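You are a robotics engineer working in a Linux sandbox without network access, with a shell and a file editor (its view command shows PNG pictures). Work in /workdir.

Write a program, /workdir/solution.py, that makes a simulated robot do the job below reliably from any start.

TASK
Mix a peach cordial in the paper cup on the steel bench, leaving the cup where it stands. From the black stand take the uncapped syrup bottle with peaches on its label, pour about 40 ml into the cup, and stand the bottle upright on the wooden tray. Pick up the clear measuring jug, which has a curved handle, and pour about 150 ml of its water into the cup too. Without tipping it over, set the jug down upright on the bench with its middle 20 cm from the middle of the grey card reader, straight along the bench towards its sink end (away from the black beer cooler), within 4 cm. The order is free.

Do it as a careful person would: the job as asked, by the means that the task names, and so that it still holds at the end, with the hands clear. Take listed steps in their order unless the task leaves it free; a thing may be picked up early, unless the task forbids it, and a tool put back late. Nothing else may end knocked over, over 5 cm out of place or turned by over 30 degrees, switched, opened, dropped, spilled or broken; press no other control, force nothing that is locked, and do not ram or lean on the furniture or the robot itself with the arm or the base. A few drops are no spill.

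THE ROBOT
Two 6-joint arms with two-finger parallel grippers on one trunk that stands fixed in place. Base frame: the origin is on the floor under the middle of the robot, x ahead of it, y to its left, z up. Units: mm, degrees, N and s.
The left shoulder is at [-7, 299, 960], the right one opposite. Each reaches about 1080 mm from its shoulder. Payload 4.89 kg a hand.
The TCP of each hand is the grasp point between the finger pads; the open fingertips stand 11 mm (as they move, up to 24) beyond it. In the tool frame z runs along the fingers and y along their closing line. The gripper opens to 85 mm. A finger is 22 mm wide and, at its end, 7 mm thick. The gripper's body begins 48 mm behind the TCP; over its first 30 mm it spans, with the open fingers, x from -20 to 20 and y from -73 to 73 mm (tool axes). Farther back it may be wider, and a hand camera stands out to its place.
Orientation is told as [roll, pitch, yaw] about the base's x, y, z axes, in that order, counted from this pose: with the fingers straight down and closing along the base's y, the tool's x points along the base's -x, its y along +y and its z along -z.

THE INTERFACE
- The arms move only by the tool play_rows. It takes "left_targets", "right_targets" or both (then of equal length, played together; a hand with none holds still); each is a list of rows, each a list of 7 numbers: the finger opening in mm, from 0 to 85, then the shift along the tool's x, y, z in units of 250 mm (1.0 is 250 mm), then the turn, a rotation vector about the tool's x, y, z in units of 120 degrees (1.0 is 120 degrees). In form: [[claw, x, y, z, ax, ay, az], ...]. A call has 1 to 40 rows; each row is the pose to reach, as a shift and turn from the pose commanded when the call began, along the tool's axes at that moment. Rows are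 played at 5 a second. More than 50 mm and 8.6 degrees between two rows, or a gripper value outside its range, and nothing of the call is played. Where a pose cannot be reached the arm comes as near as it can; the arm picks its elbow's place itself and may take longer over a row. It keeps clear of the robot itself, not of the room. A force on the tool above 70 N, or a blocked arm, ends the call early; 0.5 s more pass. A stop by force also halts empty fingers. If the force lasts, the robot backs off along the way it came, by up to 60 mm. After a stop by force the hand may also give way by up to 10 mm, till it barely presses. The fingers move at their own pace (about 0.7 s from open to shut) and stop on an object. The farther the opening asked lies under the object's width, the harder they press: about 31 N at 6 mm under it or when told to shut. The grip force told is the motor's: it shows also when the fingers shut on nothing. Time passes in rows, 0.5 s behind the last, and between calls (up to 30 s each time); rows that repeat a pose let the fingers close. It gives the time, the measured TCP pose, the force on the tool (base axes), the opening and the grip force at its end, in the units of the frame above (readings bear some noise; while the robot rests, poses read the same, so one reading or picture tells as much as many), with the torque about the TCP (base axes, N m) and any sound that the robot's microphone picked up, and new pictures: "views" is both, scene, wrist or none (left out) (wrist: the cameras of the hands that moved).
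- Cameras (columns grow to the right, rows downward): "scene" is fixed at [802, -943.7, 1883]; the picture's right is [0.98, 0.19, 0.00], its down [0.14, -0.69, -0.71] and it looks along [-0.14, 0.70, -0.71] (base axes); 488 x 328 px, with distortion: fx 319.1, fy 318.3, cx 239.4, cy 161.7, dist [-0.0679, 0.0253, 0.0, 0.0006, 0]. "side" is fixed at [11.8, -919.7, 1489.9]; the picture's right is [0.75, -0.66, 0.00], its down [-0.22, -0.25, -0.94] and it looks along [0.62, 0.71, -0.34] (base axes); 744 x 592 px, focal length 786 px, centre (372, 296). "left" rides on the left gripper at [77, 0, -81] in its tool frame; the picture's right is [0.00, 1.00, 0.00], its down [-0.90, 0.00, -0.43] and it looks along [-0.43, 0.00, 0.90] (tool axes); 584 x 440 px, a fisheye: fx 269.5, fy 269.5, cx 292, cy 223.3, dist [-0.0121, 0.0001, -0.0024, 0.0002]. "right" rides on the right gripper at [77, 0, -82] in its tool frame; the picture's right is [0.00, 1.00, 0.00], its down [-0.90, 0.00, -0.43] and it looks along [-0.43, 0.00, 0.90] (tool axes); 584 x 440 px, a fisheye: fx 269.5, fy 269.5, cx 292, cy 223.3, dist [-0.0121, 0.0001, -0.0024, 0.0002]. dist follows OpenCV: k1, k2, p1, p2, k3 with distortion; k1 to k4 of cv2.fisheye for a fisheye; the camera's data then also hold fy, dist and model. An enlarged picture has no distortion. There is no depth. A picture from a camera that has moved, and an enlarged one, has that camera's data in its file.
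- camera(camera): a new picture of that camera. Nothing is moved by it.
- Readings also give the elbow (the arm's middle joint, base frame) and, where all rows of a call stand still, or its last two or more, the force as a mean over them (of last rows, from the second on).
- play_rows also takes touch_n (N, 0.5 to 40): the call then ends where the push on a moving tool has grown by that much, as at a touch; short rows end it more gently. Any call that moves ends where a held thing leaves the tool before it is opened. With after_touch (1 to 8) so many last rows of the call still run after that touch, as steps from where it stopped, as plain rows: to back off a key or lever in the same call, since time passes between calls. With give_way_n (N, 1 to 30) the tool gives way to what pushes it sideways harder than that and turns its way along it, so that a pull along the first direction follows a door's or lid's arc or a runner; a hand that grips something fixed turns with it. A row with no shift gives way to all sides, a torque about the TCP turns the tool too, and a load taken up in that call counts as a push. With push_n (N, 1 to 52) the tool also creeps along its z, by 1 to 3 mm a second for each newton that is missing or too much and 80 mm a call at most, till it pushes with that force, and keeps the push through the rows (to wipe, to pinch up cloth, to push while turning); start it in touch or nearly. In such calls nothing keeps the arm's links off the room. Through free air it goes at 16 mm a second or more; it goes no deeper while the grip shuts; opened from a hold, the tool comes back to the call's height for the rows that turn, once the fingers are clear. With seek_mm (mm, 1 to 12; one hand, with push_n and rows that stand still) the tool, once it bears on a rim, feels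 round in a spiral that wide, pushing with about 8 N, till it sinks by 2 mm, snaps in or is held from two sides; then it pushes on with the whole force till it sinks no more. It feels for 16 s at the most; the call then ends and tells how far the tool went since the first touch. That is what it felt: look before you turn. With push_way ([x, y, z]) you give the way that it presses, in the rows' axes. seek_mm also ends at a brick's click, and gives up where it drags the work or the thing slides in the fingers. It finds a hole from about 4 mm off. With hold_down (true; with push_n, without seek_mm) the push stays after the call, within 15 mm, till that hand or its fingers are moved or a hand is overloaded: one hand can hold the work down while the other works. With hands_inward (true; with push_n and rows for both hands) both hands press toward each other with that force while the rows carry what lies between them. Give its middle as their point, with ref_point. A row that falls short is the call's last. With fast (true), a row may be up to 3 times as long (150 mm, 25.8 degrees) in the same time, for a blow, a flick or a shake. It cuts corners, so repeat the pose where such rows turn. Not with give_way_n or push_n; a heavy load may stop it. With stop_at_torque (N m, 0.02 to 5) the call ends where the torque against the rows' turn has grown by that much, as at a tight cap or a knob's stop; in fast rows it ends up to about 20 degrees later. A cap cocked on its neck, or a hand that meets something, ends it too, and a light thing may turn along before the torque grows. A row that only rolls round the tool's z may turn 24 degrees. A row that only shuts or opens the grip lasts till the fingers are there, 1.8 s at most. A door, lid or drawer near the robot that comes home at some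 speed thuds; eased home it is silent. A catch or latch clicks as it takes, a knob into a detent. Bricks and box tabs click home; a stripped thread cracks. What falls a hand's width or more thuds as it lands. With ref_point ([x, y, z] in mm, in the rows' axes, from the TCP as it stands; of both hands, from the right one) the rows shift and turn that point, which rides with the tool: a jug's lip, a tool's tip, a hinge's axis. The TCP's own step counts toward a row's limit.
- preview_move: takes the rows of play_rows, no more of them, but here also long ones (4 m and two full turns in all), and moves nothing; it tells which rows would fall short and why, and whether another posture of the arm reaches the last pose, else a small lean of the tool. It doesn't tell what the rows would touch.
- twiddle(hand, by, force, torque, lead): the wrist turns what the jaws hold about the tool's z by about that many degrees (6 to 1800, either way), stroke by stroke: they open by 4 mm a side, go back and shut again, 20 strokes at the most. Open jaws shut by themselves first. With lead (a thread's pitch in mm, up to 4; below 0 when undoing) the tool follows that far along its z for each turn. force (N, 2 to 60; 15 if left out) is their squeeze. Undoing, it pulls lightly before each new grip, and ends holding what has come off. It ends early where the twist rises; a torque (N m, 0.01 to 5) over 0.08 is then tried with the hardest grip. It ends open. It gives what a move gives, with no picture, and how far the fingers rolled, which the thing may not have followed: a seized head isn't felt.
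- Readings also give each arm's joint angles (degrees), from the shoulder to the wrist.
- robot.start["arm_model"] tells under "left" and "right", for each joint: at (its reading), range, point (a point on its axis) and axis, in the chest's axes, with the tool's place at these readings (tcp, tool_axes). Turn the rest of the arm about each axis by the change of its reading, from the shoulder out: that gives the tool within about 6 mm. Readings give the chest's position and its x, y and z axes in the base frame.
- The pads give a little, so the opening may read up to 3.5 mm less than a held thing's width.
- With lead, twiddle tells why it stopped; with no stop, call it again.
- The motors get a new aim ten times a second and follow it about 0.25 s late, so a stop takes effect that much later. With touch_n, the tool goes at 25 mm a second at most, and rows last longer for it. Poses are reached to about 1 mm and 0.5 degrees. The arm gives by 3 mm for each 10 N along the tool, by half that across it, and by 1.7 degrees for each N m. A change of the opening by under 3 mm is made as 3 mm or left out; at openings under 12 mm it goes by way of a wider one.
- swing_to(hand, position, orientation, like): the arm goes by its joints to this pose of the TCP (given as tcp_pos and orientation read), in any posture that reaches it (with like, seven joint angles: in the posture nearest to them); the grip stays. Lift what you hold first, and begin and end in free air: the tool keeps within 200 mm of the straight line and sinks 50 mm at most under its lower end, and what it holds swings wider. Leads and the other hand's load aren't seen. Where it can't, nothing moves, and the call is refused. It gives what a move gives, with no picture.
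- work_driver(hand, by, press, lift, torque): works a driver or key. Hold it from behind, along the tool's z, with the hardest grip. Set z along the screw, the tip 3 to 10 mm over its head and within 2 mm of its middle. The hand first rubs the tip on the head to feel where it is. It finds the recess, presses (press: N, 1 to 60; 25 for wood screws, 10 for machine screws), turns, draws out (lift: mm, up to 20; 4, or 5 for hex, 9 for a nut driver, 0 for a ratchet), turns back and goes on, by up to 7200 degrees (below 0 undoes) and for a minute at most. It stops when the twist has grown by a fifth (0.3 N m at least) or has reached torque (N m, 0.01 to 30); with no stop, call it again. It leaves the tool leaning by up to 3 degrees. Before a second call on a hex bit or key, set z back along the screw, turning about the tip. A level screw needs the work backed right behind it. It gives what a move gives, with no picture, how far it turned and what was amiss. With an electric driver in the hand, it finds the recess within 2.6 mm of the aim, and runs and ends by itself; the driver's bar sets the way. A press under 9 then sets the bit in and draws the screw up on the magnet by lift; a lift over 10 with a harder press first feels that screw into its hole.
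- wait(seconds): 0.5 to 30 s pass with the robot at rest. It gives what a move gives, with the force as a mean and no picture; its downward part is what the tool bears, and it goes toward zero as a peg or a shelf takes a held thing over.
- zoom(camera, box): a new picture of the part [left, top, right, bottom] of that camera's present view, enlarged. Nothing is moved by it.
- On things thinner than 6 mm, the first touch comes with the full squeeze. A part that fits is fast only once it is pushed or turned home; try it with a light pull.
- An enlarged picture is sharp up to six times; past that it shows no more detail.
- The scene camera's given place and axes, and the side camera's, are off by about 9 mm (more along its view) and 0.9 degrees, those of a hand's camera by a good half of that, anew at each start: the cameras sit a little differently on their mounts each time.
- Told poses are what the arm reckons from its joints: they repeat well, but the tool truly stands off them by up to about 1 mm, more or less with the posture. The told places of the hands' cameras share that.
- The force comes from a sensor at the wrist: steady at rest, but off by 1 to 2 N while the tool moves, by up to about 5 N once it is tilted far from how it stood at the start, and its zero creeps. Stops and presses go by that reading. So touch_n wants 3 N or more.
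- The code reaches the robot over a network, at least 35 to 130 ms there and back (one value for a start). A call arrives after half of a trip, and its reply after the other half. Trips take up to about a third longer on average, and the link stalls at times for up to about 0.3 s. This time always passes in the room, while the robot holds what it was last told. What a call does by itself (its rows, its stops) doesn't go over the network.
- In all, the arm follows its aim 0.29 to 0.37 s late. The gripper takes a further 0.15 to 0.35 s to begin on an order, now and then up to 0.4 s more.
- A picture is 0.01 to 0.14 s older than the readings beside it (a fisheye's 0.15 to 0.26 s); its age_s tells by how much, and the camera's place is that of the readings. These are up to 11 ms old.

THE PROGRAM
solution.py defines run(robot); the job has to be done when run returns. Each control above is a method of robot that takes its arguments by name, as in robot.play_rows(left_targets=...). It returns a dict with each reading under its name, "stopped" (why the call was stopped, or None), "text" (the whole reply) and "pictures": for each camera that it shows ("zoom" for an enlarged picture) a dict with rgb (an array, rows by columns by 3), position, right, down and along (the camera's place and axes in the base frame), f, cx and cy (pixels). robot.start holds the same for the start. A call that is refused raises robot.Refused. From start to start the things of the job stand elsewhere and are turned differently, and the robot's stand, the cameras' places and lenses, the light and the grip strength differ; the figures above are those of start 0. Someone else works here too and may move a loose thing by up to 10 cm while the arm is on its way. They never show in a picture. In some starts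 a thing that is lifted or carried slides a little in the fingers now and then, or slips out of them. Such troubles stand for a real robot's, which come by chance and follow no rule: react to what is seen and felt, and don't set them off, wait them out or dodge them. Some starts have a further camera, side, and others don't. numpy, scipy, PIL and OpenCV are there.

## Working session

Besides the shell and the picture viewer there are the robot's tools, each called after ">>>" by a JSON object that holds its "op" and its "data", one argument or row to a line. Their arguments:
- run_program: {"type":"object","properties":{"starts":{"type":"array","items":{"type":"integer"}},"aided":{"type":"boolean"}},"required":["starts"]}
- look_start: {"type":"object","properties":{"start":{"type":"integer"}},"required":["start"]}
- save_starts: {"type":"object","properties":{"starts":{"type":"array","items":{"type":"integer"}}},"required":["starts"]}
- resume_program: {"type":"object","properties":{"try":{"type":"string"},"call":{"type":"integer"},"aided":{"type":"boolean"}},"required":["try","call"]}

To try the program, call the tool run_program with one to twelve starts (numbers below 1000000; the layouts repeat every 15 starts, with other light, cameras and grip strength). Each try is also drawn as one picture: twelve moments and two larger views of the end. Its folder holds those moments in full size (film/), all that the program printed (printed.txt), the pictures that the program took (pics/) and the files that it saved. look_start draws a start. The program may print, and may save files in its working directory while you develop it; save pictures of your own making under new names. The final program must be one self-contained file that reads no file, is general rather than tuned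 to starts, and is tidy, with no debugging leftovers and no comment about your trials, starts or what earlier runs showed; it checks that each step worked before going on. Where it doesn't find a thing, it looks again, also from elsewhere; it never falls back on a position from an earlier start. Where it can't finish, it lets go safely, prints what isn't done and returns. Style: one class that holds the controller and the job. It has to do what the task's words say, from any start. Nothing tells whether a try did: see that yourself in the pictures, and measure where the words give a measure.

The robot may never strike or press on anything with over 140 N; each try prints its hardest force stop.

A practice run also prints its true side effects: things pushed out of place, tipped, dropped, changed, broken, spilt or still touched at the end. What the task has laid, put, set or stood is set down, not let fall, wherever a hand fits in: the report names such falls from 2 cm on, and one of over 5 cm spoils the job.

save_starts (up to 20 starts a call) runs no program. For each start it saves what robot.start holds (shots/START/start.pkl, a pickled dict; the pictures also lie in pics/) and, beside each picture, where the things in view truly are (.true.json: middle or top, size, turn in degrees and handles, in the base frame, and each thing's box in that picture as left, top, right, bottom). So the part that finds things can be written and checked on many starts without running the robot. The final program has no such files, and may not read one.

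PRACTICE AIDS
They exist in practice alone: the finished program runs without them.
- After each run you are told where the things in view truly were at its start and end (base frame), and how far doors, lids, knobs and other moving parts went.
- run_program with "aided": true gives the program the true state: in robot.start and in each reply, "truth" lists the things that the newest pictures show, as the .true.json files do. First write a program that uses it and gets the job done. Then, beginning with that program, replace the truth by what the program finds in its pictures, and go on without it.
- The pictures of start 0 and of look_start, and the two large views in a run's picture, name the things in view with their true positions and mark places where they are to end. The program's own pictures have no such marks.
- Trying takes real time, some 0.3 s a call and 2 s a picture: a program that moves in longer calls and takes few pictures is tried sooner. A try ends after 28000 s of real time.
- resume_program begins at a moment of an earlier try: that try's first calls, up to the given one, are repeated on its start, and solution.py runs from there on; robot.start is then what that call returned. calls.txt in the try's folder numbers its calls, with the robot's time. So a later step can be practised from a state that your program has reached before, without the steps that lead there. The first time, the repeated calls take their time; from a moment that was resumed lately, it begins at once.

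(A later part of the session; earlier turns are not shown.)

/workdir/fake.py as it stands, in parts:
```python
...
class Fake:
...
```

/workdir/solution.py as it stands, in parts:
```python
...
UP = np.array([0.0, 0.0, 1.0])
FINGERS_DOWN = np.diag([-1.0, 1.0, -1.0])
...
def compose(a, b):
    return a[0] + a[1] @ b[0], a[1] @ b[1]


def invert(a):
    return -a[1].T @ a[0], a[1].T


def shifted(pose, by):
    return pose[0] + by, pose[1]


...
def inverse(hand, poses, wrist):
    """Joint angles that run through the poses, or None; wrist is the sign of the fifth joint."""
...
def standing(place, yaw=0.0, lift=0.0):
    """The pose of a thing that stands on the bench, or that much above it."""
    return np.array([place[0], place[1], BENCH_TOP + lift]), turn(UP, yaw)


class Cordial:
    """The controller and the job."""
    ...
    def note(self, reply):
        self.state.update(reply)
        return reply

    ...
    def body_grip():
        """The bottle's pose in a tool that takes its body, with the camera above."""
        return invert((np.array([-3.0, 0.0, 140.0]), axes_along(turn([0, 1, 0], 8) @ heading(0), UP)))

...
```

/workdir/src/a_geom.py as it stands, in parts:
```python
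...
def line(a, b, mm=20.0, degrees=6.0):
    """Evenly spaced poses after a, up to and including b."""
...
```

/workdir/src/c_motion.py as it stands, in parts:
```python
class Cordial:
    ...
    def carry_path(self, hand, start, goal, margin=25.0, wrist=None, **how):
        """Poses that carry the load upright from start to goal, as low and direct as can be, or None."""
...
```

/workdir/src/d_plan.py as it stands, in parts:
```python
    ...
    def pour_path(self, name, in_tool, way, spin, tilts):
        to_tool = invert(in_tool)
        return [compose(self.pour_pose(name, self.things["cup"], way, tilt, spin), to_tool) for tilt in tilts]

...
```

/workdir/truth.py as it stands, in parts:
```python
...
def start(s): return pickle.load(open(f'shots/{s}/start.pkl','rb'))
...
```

View /workdir/v/a.png

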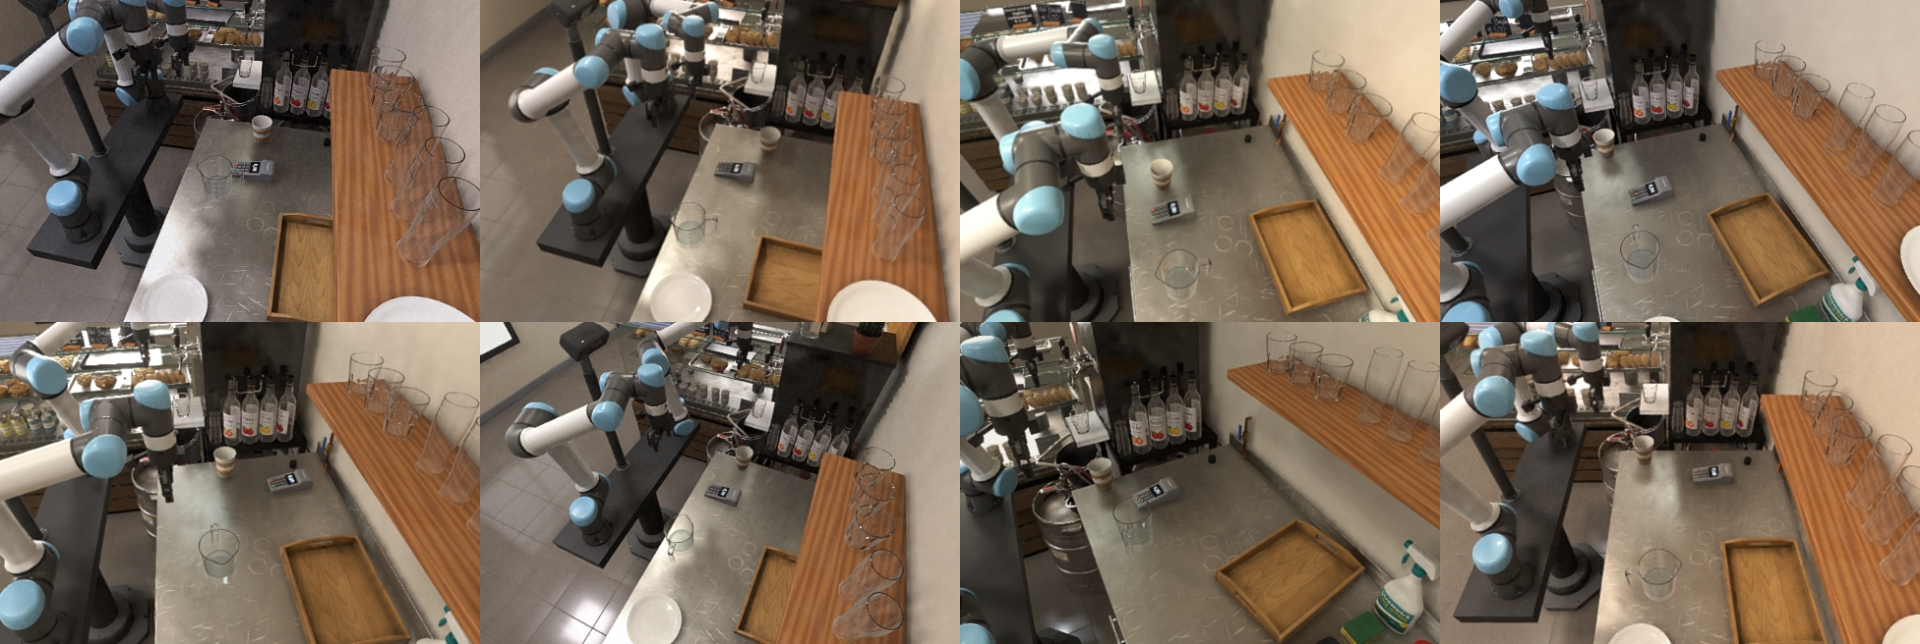

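View /workdir/v/b.png

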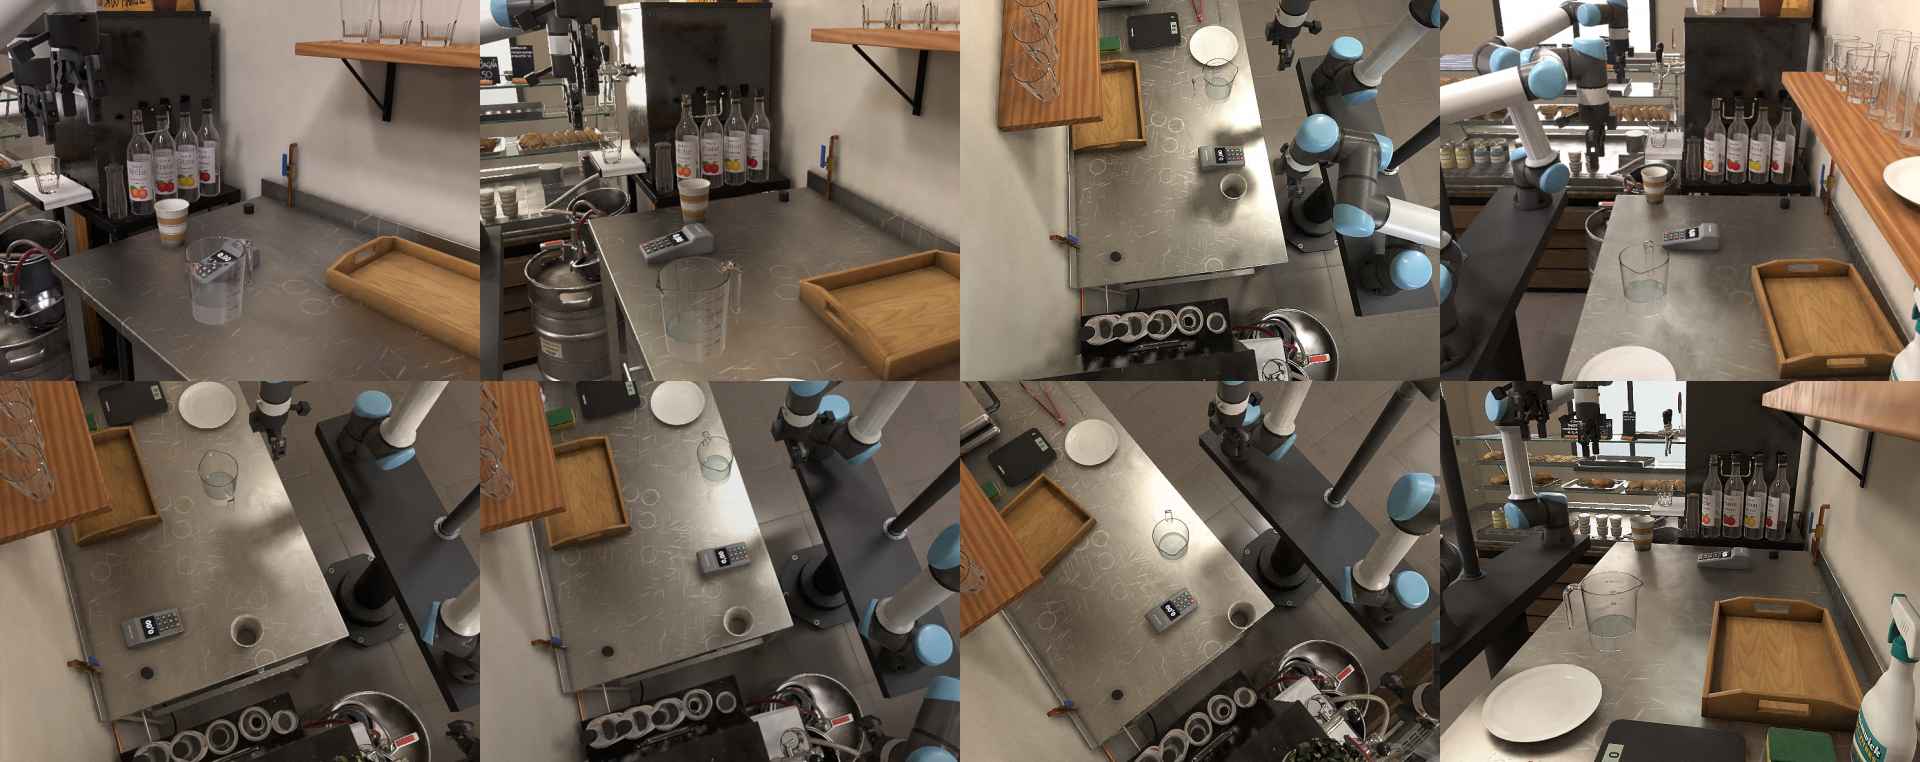

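```bash
cd /workdir; cat runs/009_start0/printed.txt | tail -20; tail -5 runs/008_start0/calls.txt; sed -n 98,106p runs/008_start0/calls.txt; grep -n "^[0-9]* [0-9-]* \[" runs/008_start0/printed.txt | head -3; cat > t1.py <<'E'
import numpy as np, solution as M, fake
from solution import *
np.set_printoptions(precision=1,suppress=True,linewidth=200)
r=fake.Fake(0,M); r.start['truth']=M.TT
c=M.Cordial(r)
g=c.body_grip(); c.held['right']=('bottle',g); del c.things['bottle']
r.w['right']=75; r.q['left']=inverse('left',[(np.array([300,300,1330.]),FINGERS_DOWN)],1)[0]; c.note(r.rep())
for yaw in range(-60,61,15):
  for y in(-400,-450,-550):
    b=standing([900,y],yaw,9); down=compose(b,invert(g))
    q=inverse('right',[shifted(down,90*UP),shifted(down,45*UP),down],-1)
    print(yaw,y,None if q is None else q[[0,-1]].round(0).tolist(),end=' ')
    if q is not None: fake.why(c,M,'right',q,touching=('tray',))
    else: print()
E
python t1.py
```

```text
Traceback (most recent call last):
  File "solution.py", line 647, in run
    Cordial(robot).exp_jug()
    ~~~~~~~~~~~~~~~~~~~~~~^^
  File "solution.py", line 625, in exp_jug
    self.follow('right',self.carry_path('right',self.pose('right'),shifted(down,90*UP)))
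    ~~~~~~~~~~~^^^^^^^^^^^^^^^^^^^^^^^^^^^^^^^^^^^^^^^^^^^^^^^^^^^^^^^^^^^^^^^^^^^^^^^^^
  File "solution.py", line 322, in follow
    stopped = self.play(hand, poses, opening, fine)
  File "solution.py", line 308, in play
    for first in range(0, len(poses), 40):
                          ~~~^^^^^^^
TypeError: object of type 'NoneType' has no len()
100 125.6 s camera
101 133.5 s play_rows
102 135.0 s wait
103 135.1 s zoom
104 135.2 s camera
98 125.4 s wait
99 125.5 s zoom
100 125.6 s camera
101 133.5 s play_rows
102 135.0 s wait
103 135.1 s zoom
104 135.2 s camera
8:310 90 [ 682.2   21.2 1228.4]
-60 -400 None 
-60 -450 None 
-60 -550 [[-4.0, 55.0, 25.0, -24.0, -145.0, 12.0], [-4.0, 54.0, 40.0, -10.0, -145.0, 12.0]] [(74, 'shelf', (0, 55)), (90, 'sponge', (2, 46)), (98, 'bench', (2, 29)), (99, 'jug', (2, 28))]
-45 -400 [[5.0, 47.0, 39.0, -16.0, -139.0, 9.0], [5.0, 48.0, 51.0, -3.0, -139.0, 9.0]] [(7, 'jug', (2, 28)), (74, 'shelf', (0, 55)), (98, 'bench', (2, 29)), (111, 'reader', (2, 27))]
-45 -450 [[1.0, 44.0, 44.0, -12.0, -135.0, 8.0], [1.0, 46.0, 55.0, -0.0, -135.0, 8.0]] [(26, 'jug', (2, 28)), (74, 'shelf', (0, 55)), (98, 'bench', (2, 29)), (113, 'glasses', (0, 55))]
-45 -550 [[-8.0, 41.0, 50.0, -9.0, -127.0, 6.0], [-8.0, 43.0, 60.0, 3.0, -127.0, 6.0]] [(74, 'shelf', (0, 55)), (90, 'sponge', (2, 46)), (98, 'bench', (2, 29)), (102, 'jug', (2, 28))]
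-30 -400 [[1.0, 37.0, 57.0, -5.0, -120.0, 5.0], [1.0, 40.0, 66.0, 6.0, -120.0, 5.0]] [(17, 'jug', (2, 28)), (74, 'shelf', (0, 55)), (98, 'bench', (2, 29)), (113, 'glasses', (0, 55))]
-30 -450 [[-4.0, 36.0, 59.0, -4.0, -116.0, 4.0], [-4.0, 38.0, 69.0, 8.0, -116.0, 4.0]] [(45, 'jug', (2, 28)), (74, 'shelf', (0, 55)), (98, 'bench', (2, 29)), (113, 'glasses', (0, 55))]
-30 -550 [[-13.0, 34.0, 61.0, -3.0, -107.0, 2.0], [-13.0, 37.0, 70.0, 9.0, -107.0, 2.0]] [(74, 'shelf', (0, 55)), (90, 'sponge', (2, 45)), (98, 'bench', (2, 29)), (113, 'glasses', (0, 55))]
-15 -400 [[-5.0, 31.0, 66.0, -1.0, -100.0, 1.0], [-5.0, 34.0, 75.0, 11.0, -100.0, 1.0]] [(41, 'jug', (2, 28)), (74, 'shelf', (0, 55)), (98, 'bench', (2, 29)), (113, 'glasses', (0, 55))]
-15 -450 [[-10.0, 31.0, 67.0, -0.0, -95.0, 1.0], [-10.0, 34.0, 76.0, 12.0, -95.0, 1.0]] [(74, 'shelf', (0, 55)), (83, 'jug', (2, 28)), (98, 'bench', (2, 29)), (113, 'glasses', (0, 55))]
-15 -550 [[-19.0, 31.0, 66.0, -0.0, -86.0, -1.0], [-19.0, 34.0, 75.0, 11.0, -86.0, -1.0]] [(74, 'shelf', (0, 55)), (90, 'sponge', (2, 46)), (98, 'bench', (2, 29)), (113, 'glasses', (0, 55))]
0 -400 [[-11.0, 29.0, 69.0, 0.0, -79.0, -2.0], [-11.0, 33.0, 78.0, 12.0, -79.0, -2.0]] [(74, 'shelf', (0, 55)), (96, 'jug', (2, 27)), (98, 'bench', (2, 29)), (113, 'glasses', (0, 55))]
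0 -450 [[-16.0, 30.0, 69.0, 0.0, -74.0, -2.0], [-16.0, 33.0, 78.0, 12.0, -74.0, -2.0]] [(74, 'shelf', (0, 55)), (98, 'bench', (2, 29)), (113, 'glasses', (0, 55)), (142, 'jug', (2, 27))]
0 -550 [[-25.0, 32.0, 66.0, -1.0, -65.0, -4.0], [-25.0, 35.0, 74.0, 10.0, -65.0, -4.0]] [(74, 'shelf', (0, 55)), (90, 'sponge', (2, 46)), (98, 'bench', (2, 29)), (106, 'plate', (2, 27))]
15 -400 [[-17.0, 31.0, 66.0, -2.0, -59.0, -5.0], [-17.0, 34.0, 75.0, 10.0, -59.0, -5.0]] [(74, 'shelf', (0, 55)), (98, 'bench', (2, 29)), (113, 'glasses', (0, 55)), (136, 'plate', (2, 27))]
15 -450 [[-21.0, 32.0, 65.0, -3.0, -54.0, -6.0], [-21.0, 35.0, 74.0, 9.0, -54.0, -6.0]] [(74, 'shelf', (0, 55)), (98, 'bench', (2, 29)), (113, 'glasses', (0, 55)), (114, 'plate', (2, 27))]
15 -550 [[-30.0, 36.0, 59.0, -6.0, -46.0, -8.0], [-30.0, 39.0, 68.0, 5.0, -46.0, -8.0]] [(74, 'shelf', (0, 55)), (90, 'sponge', (2, 46)), (98, 'bench', (2, 29)), (106, 'plate', (2, 27))]
30 -400 [[-21.0, 37.0, 58.0, -8.0, -39.0, -10.0], [-21.0, 39.0, 67.0, 3.0, -39.0, -10.0]] [(74, 'shelf', (0, 55)), (98, 'bench', (2, 29)), (113, 'glasses', (0, 55)), (115, 'plate', (2, 27))]
30 -450 [[-25.0, 39.0, 54.0, -11.0, -35.0, -11.0], [-25.0, 41.0, 64.0, 1.0, -35.0, -11.0]] [(74, 'shelf', (0, 55)), (98, 'bench', (2, 29)), (109, 'plate', (2, 27)), (113, 'glasses', (0, 55))]
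30 -550 [[-33.0, 45.0, 43.0, -19.0, -28.0, -15.0], [-33.0, 47.0, 54.0, -7.0, -28.0, -15.0]] [(74, 'shelf', (0, 55)), (76, 'sponge', (2, 29)), (98, 'bench', (2, 29)), (107, 'spray', (0, 37))]
45 -400 [[-24.0, 48.0, 38.0, -25.0, -22.0, -20.0], [-24.0, 49.0, 50.0, -12.0, -22.0, -20.0]] [(74, 'shelf', (0, 55)), (98, 'bench', (2, 29)), (113, 'glasses', (0, 55)), (118, 'sponge', (2, 27))]
45 -450 [[-28.0, 53.0, 30.0, -32.0, -19.0, -24.0], [-28.0, 53.0, 44.0, -19.0, -19.0, -24.0]] [(74, 'shelf', (0, 55)), (92, 'sponge', (2, 27)), (98, 'bench', (2, 29)), (113, 'glasses', (0, 55))]
45 -550 None 
60 -400 None 
60 -450 None 
60 -550 None 
```

```bash
cd /workdir; cat runs/009_start0/calls.txt | tail -8; cat >> t1.py <<'E'
print('-----')
P=c.pour_path('bottle',g,310,90,[0])[0]
r.q['right']=inverse('right',[P],-1)[0]; c.note(r.rep()); print(r.q['right'],P[0])
fake.why(c,M,'right',r.q['right'][None])
b=standing([900,-450],0,9); down=compose(b,invert(g))
p=c.carry_path('right',P,shifted(down,90*UP)); print(p is None)
path=line(P,shifted(down,90*UP))
for x in path:
    q=inverse('right',[x],-1); print(x[0],q,end=' ')
    if q is not None: fake.why(c,M,'right',q)
    else: print()
E
python t1.py | sed -n '/-----/,$p'
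```

```text
96 123.8 s play_rows
97 123.9 s zoom
98 125.4 s wait
99 125.5 s zoom
100 125.6 s camera
101 133.5 s play_rows
102 135.0 s wait
103 138.8 s play_rows
-----
[ 38.2  32.2  72.9   7.1 -88.2  -0.2] [ 624.7  204.9 1085. ]
[(26, 'cup', (0, 46)), (127, 'beer glass', (0, 46)), (134, 'bench', (0, 29)), (150, 'jug', (0, 17))]
True
[ 632.3  186.7 1086.5] [[ 36.8  30.9  74.6   7.6 -88.   -0.3]] [(8, 'cup', (0, 46)), (136, 'bench', (0, 29)), (143, 'beer glass', (0, 32)), (144, 'jug', (0, 17))]
[ 639.8  168.5 1088. ] [[ 35.4  29.8  76.2   8.  -87.6  -0.3]] [(-10, 'cup', (0, 46)), (137, 'bench', (0, 29)), (139, 'jug', (0, 17)), (158, 'beer glass', (0, 32))]
[ 647.4  150.3 1089.5] [[ 33.9  28.7  77.7   8.4 -87.3  -0.4]] [(-27, 'cup', (0, 46)), (135, 'jug', (0, 17)), (139, 'bench', (0, 29)), (154, 'reader', (0, 29))]
[ 655.   132.1 1091. ] [[ 32.4  27.7  79.    8.7 -86.9  -0.4]] [(-42, 'cup', (0, 46)), (133, 'jug', (0, 17)), (140, 'bench', (0, 29)), (141, 'reader', (0, 44))]
[ 662.5  113.9 1092.5] [[ 30.9  26.7  80.3   9.  -86.5  -0.5]] [(-51, 'cup', (0, 46)), (123, 'reader', (0, 44)), (128, 'jug', (0, 27)), (142, 'bench', (0, 29))]
[ 670.1   95.7 1094. ] [[ 29.3  25.8  81.4   9.2 -86.   -0.6]] [(-50, 'cup', (0, 46)), (105, 'reader', (0, 44)), (116, 'jug', (0, 27)), (143, 'bench', (0, 29))]
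[ 677.7   77.5 1095.5] [[ 27.8  24.9  82.4   9.4 -85.6  -0.6]] [(-40, 'cup', (0, 46)), (87, 'reader', (0, 44)), (104, 'jug', (0, 27)), (145, 'bench', (0, 29))]
[ 685.2   59.3 1097. ] [[ 26.2  24.2  83.4   9.5 -85.1  -0.7]] [(-24, 'cup', (0, 46)), (69, 'reader', (0, 44)), (93, 'jug', (0, 27)), (146, 'bench', (0, 29))]
[ 692.8   41.2 1098.5] [[ 24.5  23.4  84.2   9.6 -84.6  -0.8]] [(-7, 'cup', (0, 46)), (52, 'reader', (0, 44)), (82, 'jug', (0, 27)), (148, 'bench', (0, 29))]
[ 700.3   23.  1100. ] [[ 22.9  22.8  84.9   9.7 -84.1  -0.8]] [(11, 'cup', (0, 46)), (35, 'reader', (0, 44)), (73, 'jug', (0, 27)), (149, 'bench', (0, 29))]
[ 707.9    4.8 1101.5] [[ 21.2  22.2  85.6   9.7 -83.5  -0.9]] [(20, 'reader', (0, 44)), (30, 'cup', (0, 46)), (64, 'jug', (0, 27)), (151, 'bench', (0, 29))]
[ 715.5  -13.4 1103. ] [[ 19.6  21.6  86.1   9.7 -83.   -1. ]] [(10, 'reader', (0, 44)), (49, 'cup', (0, 46)), (57, 'jug', (0, 27)), (152, 'bench', (0, 29))]
[ 723.   -31.6 1104.5] [[ 17.9  21.2  86.5   9.6 -82.4  -1.1]] [(9, 'reader', (0, 44)), (51, 'jug', (0, 26)), (68, 'cup', (0, 46)), (154, 'bench', (0, 29))]
[ 730.6  -49.8 1106. ] [[ 16.2  20.8  86.9   9.6 -81.8  -1.2]] [(11, 'reader', (0, 43)), (47, 'jug', (0, 26)), (88, 'cup', (0, 46)), (155, 'bench', (0, 29))]
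[ 738.2  -68.  1107.5] [[ 14.5  20.4  87.1   9.4 -81.3  -1.2]] [(12, 'reader', (0, 40)), (44, 'jug', (0, 29)), (107, 'cup', (0, 46)), (157, 'bench', (0, 29))]
[ 745.7  -86.2 1109. ] [[ 12.8  20.1  87.3   9.3 -80.7  -1.3]] [(14, 'reader', (0, 40)), (37, 'jug', (0, 29)), (126, 'cup', (0, 46)), (158, 'bench', (0, 29))]
[ 753.3 -104.4 1110.5] [[ 11.2  20.   87.3   9.1 -80.2  -1.4]] [(16, 'reader', (0, 40)), (33, 'jug', (0, 29)), (146, 'cup', (0, 46)), (160, 'bench', (0, 29))]
[ 760.9 -122.6 1112. ] [[  9.5  19.8  87.3   8.9 -79.6  -1.5]] [(17, 'reader', (0, 41)), (28, 'jug', (0, 29)), (158, 'shelf', (0, 55)), (161, 'bench', (0, 29))]
[ 768.4 -140.8 1113.5] [[  7.8  19.8  87.1   8.7 -79.1  -1.6]] [(18, 'reader', (0, 41)), (21, 'jug', (0, 29)), (148, 'tray', (0, 45)), (152, 'shelf', (0, 55))]
[ 776.  -158.9 1115. ] [[  6.2  19.8  86.9   8.5 -78.5  -1.6]] [(19, 'jug', (0, 29)), (20, 'reader', (0, 41)), (129, 'tray', (0, 45)), (145, 'shelf', (0, 55))]
[ 783.5 -177.1 1116.5] [[  4.6  19.9  86.5   8.2 -78.   -1.7]] [(21, 'jug', (0, 29)), (28, 'reader', (0, 41)), (109, 'tray', (0, 45)), (139, 'shelf', (0, 55))]
[ 791.1 -195.3 1118. ] [[  3.   20.   86.1   7.9 -77.6  -1.8]] [(24, 'jug', (0, 29)), (43, 'reader', (0, 41)), (89, 'tray', (0, 45)), (132, 'bracket', (0, 55))]
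[ 798.7 -213.5 1119.5] [[  1.4  20.3  85.5   7.6 -77.1  -1.8]] [(32, 'jug', (0, 29)), (60, 'reader', (0, 41)), (70, 'tray', (0, 45)), (124, 'bracket', (0, 55))]
[ 806.2 -231.7 1121. ] [[ -0.1  20.6  84.9   7.2 -76.7  -1.9]] [(44, 'jug', (0, 29)), (51, 'tray', (0, 45)), (78, 'reader', (0, 41)), (116, 'bracket', (0, 55))]
[ 813.8 -249.9 1122.5] [[ -1.6  20.9  84.1   6.8 -76.3  -2. ]] [(33, 'tray', (0, 45)), (58, 'jug', (0, 29)), (96, 'reader', (0, 42)), (110, 'bracket', (0, 55))]
[ 821.4 -268.1 1124. ] [[ -3.1  21.4  83.3   6.4 -75.9  -2. ]] [(18, 'tray', (0, 45)), (68, 'jug', (0, 27)), (106, 'bracket', (0, 55)), (109, 'shelf', (0, 55))]
[ 828.9 -286.3 1125.5] [[ -4.5  21.9  82.3   6.  -75.6  -2.1]] [(9, 'tray', (0, 45)), (75, 'jug', (0, 27)), (104, 'shelf', (0, 55)), (105, 'bracket', (0, 55))]
[ 836.5 -304.5 1127. ] [[ -5.9  22.5  81.3   5.5 -75.3  -2.1]] [(10, 'tray', (0, 45)), (83, 'jug', (0, 27)), (99, 'shelf', (0, 55)), (108, 'bracket', (0, 55))]
[ 844.1 -322.7 1128.5] [[ -7.3  23.1  80.1   5.  -75.1  -2.1]] [(12, 'tray', (0, 40)), (93, 'jug', (0, 27)), (94, 'shelf', (0, 55)), (113, 'bracket', (0, 55))]
[ 851.6 -340.9 1130. ] [[ -8.7  23.8  78.9   4.4 -74.8  -2.2]] [(13, 'tray', (0, 41)), (90, 'shelf', (0, 55)), (103, 'jug', (0, 27)), (122, 'bracket', (0, 55))]
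[ 859.2 -359.  1131.5] [[ -9.9  24.6  77.5   3.8 -74.7  -2.2]] [(16, 'tray', (0, 41)), (86, 'shelf', (0, 55)), (114, 'jug', (0, 27)), (132, 'bracket', (0, 55))]
[ 866.7 -377.2 1133. ] [[-11.2  25.4  76.    3.2 -74.5  -2.2]] [(27, 'tray', (0, 41)), (83, 'shelf', (0, 55)), (126, 'jug', (0, 27)), (131, 'glasses', (0, 55))]
[ 874.3 -395.4 1134.5] [[-12.4  26.4  74.5   2.5 -74.4  -2.2]] [(42, 'tray', (0, 40)), (80, 'shelf', (0, 55)), (126, 'glasses', (0, 55)), (138, 'jug', (0, 27))]
[ 881.9 -413.6 1136. ] [[-13.6  27.4  72.7   1.8 -74.3  -2.3]] [(43, 'tray', (0, 40)), (77, 'shelf', (0, 55)), (122, 'glasses', (0, 55)), (151, 'jug', (0, 27))]
[ 889.4 -431.8 1137.5] [[-14.7  28.4  70.9   1.  -74.3  -2.3]] [(45, 'tray', (0, 40)), (75, 'shelf', (0, 55)), (117, 'glasses', (0, 55)), (158, 'self', ())]
[ 897. -450. 1139.] [[-15.8  29.6  69.    0.2 -74.3  -2.3]] [(46, 'tray', (0, 40)), (74, 'shelf', (0, 55)), (113, 'glasses', (0, 55)), (157, 'self', ())]
```

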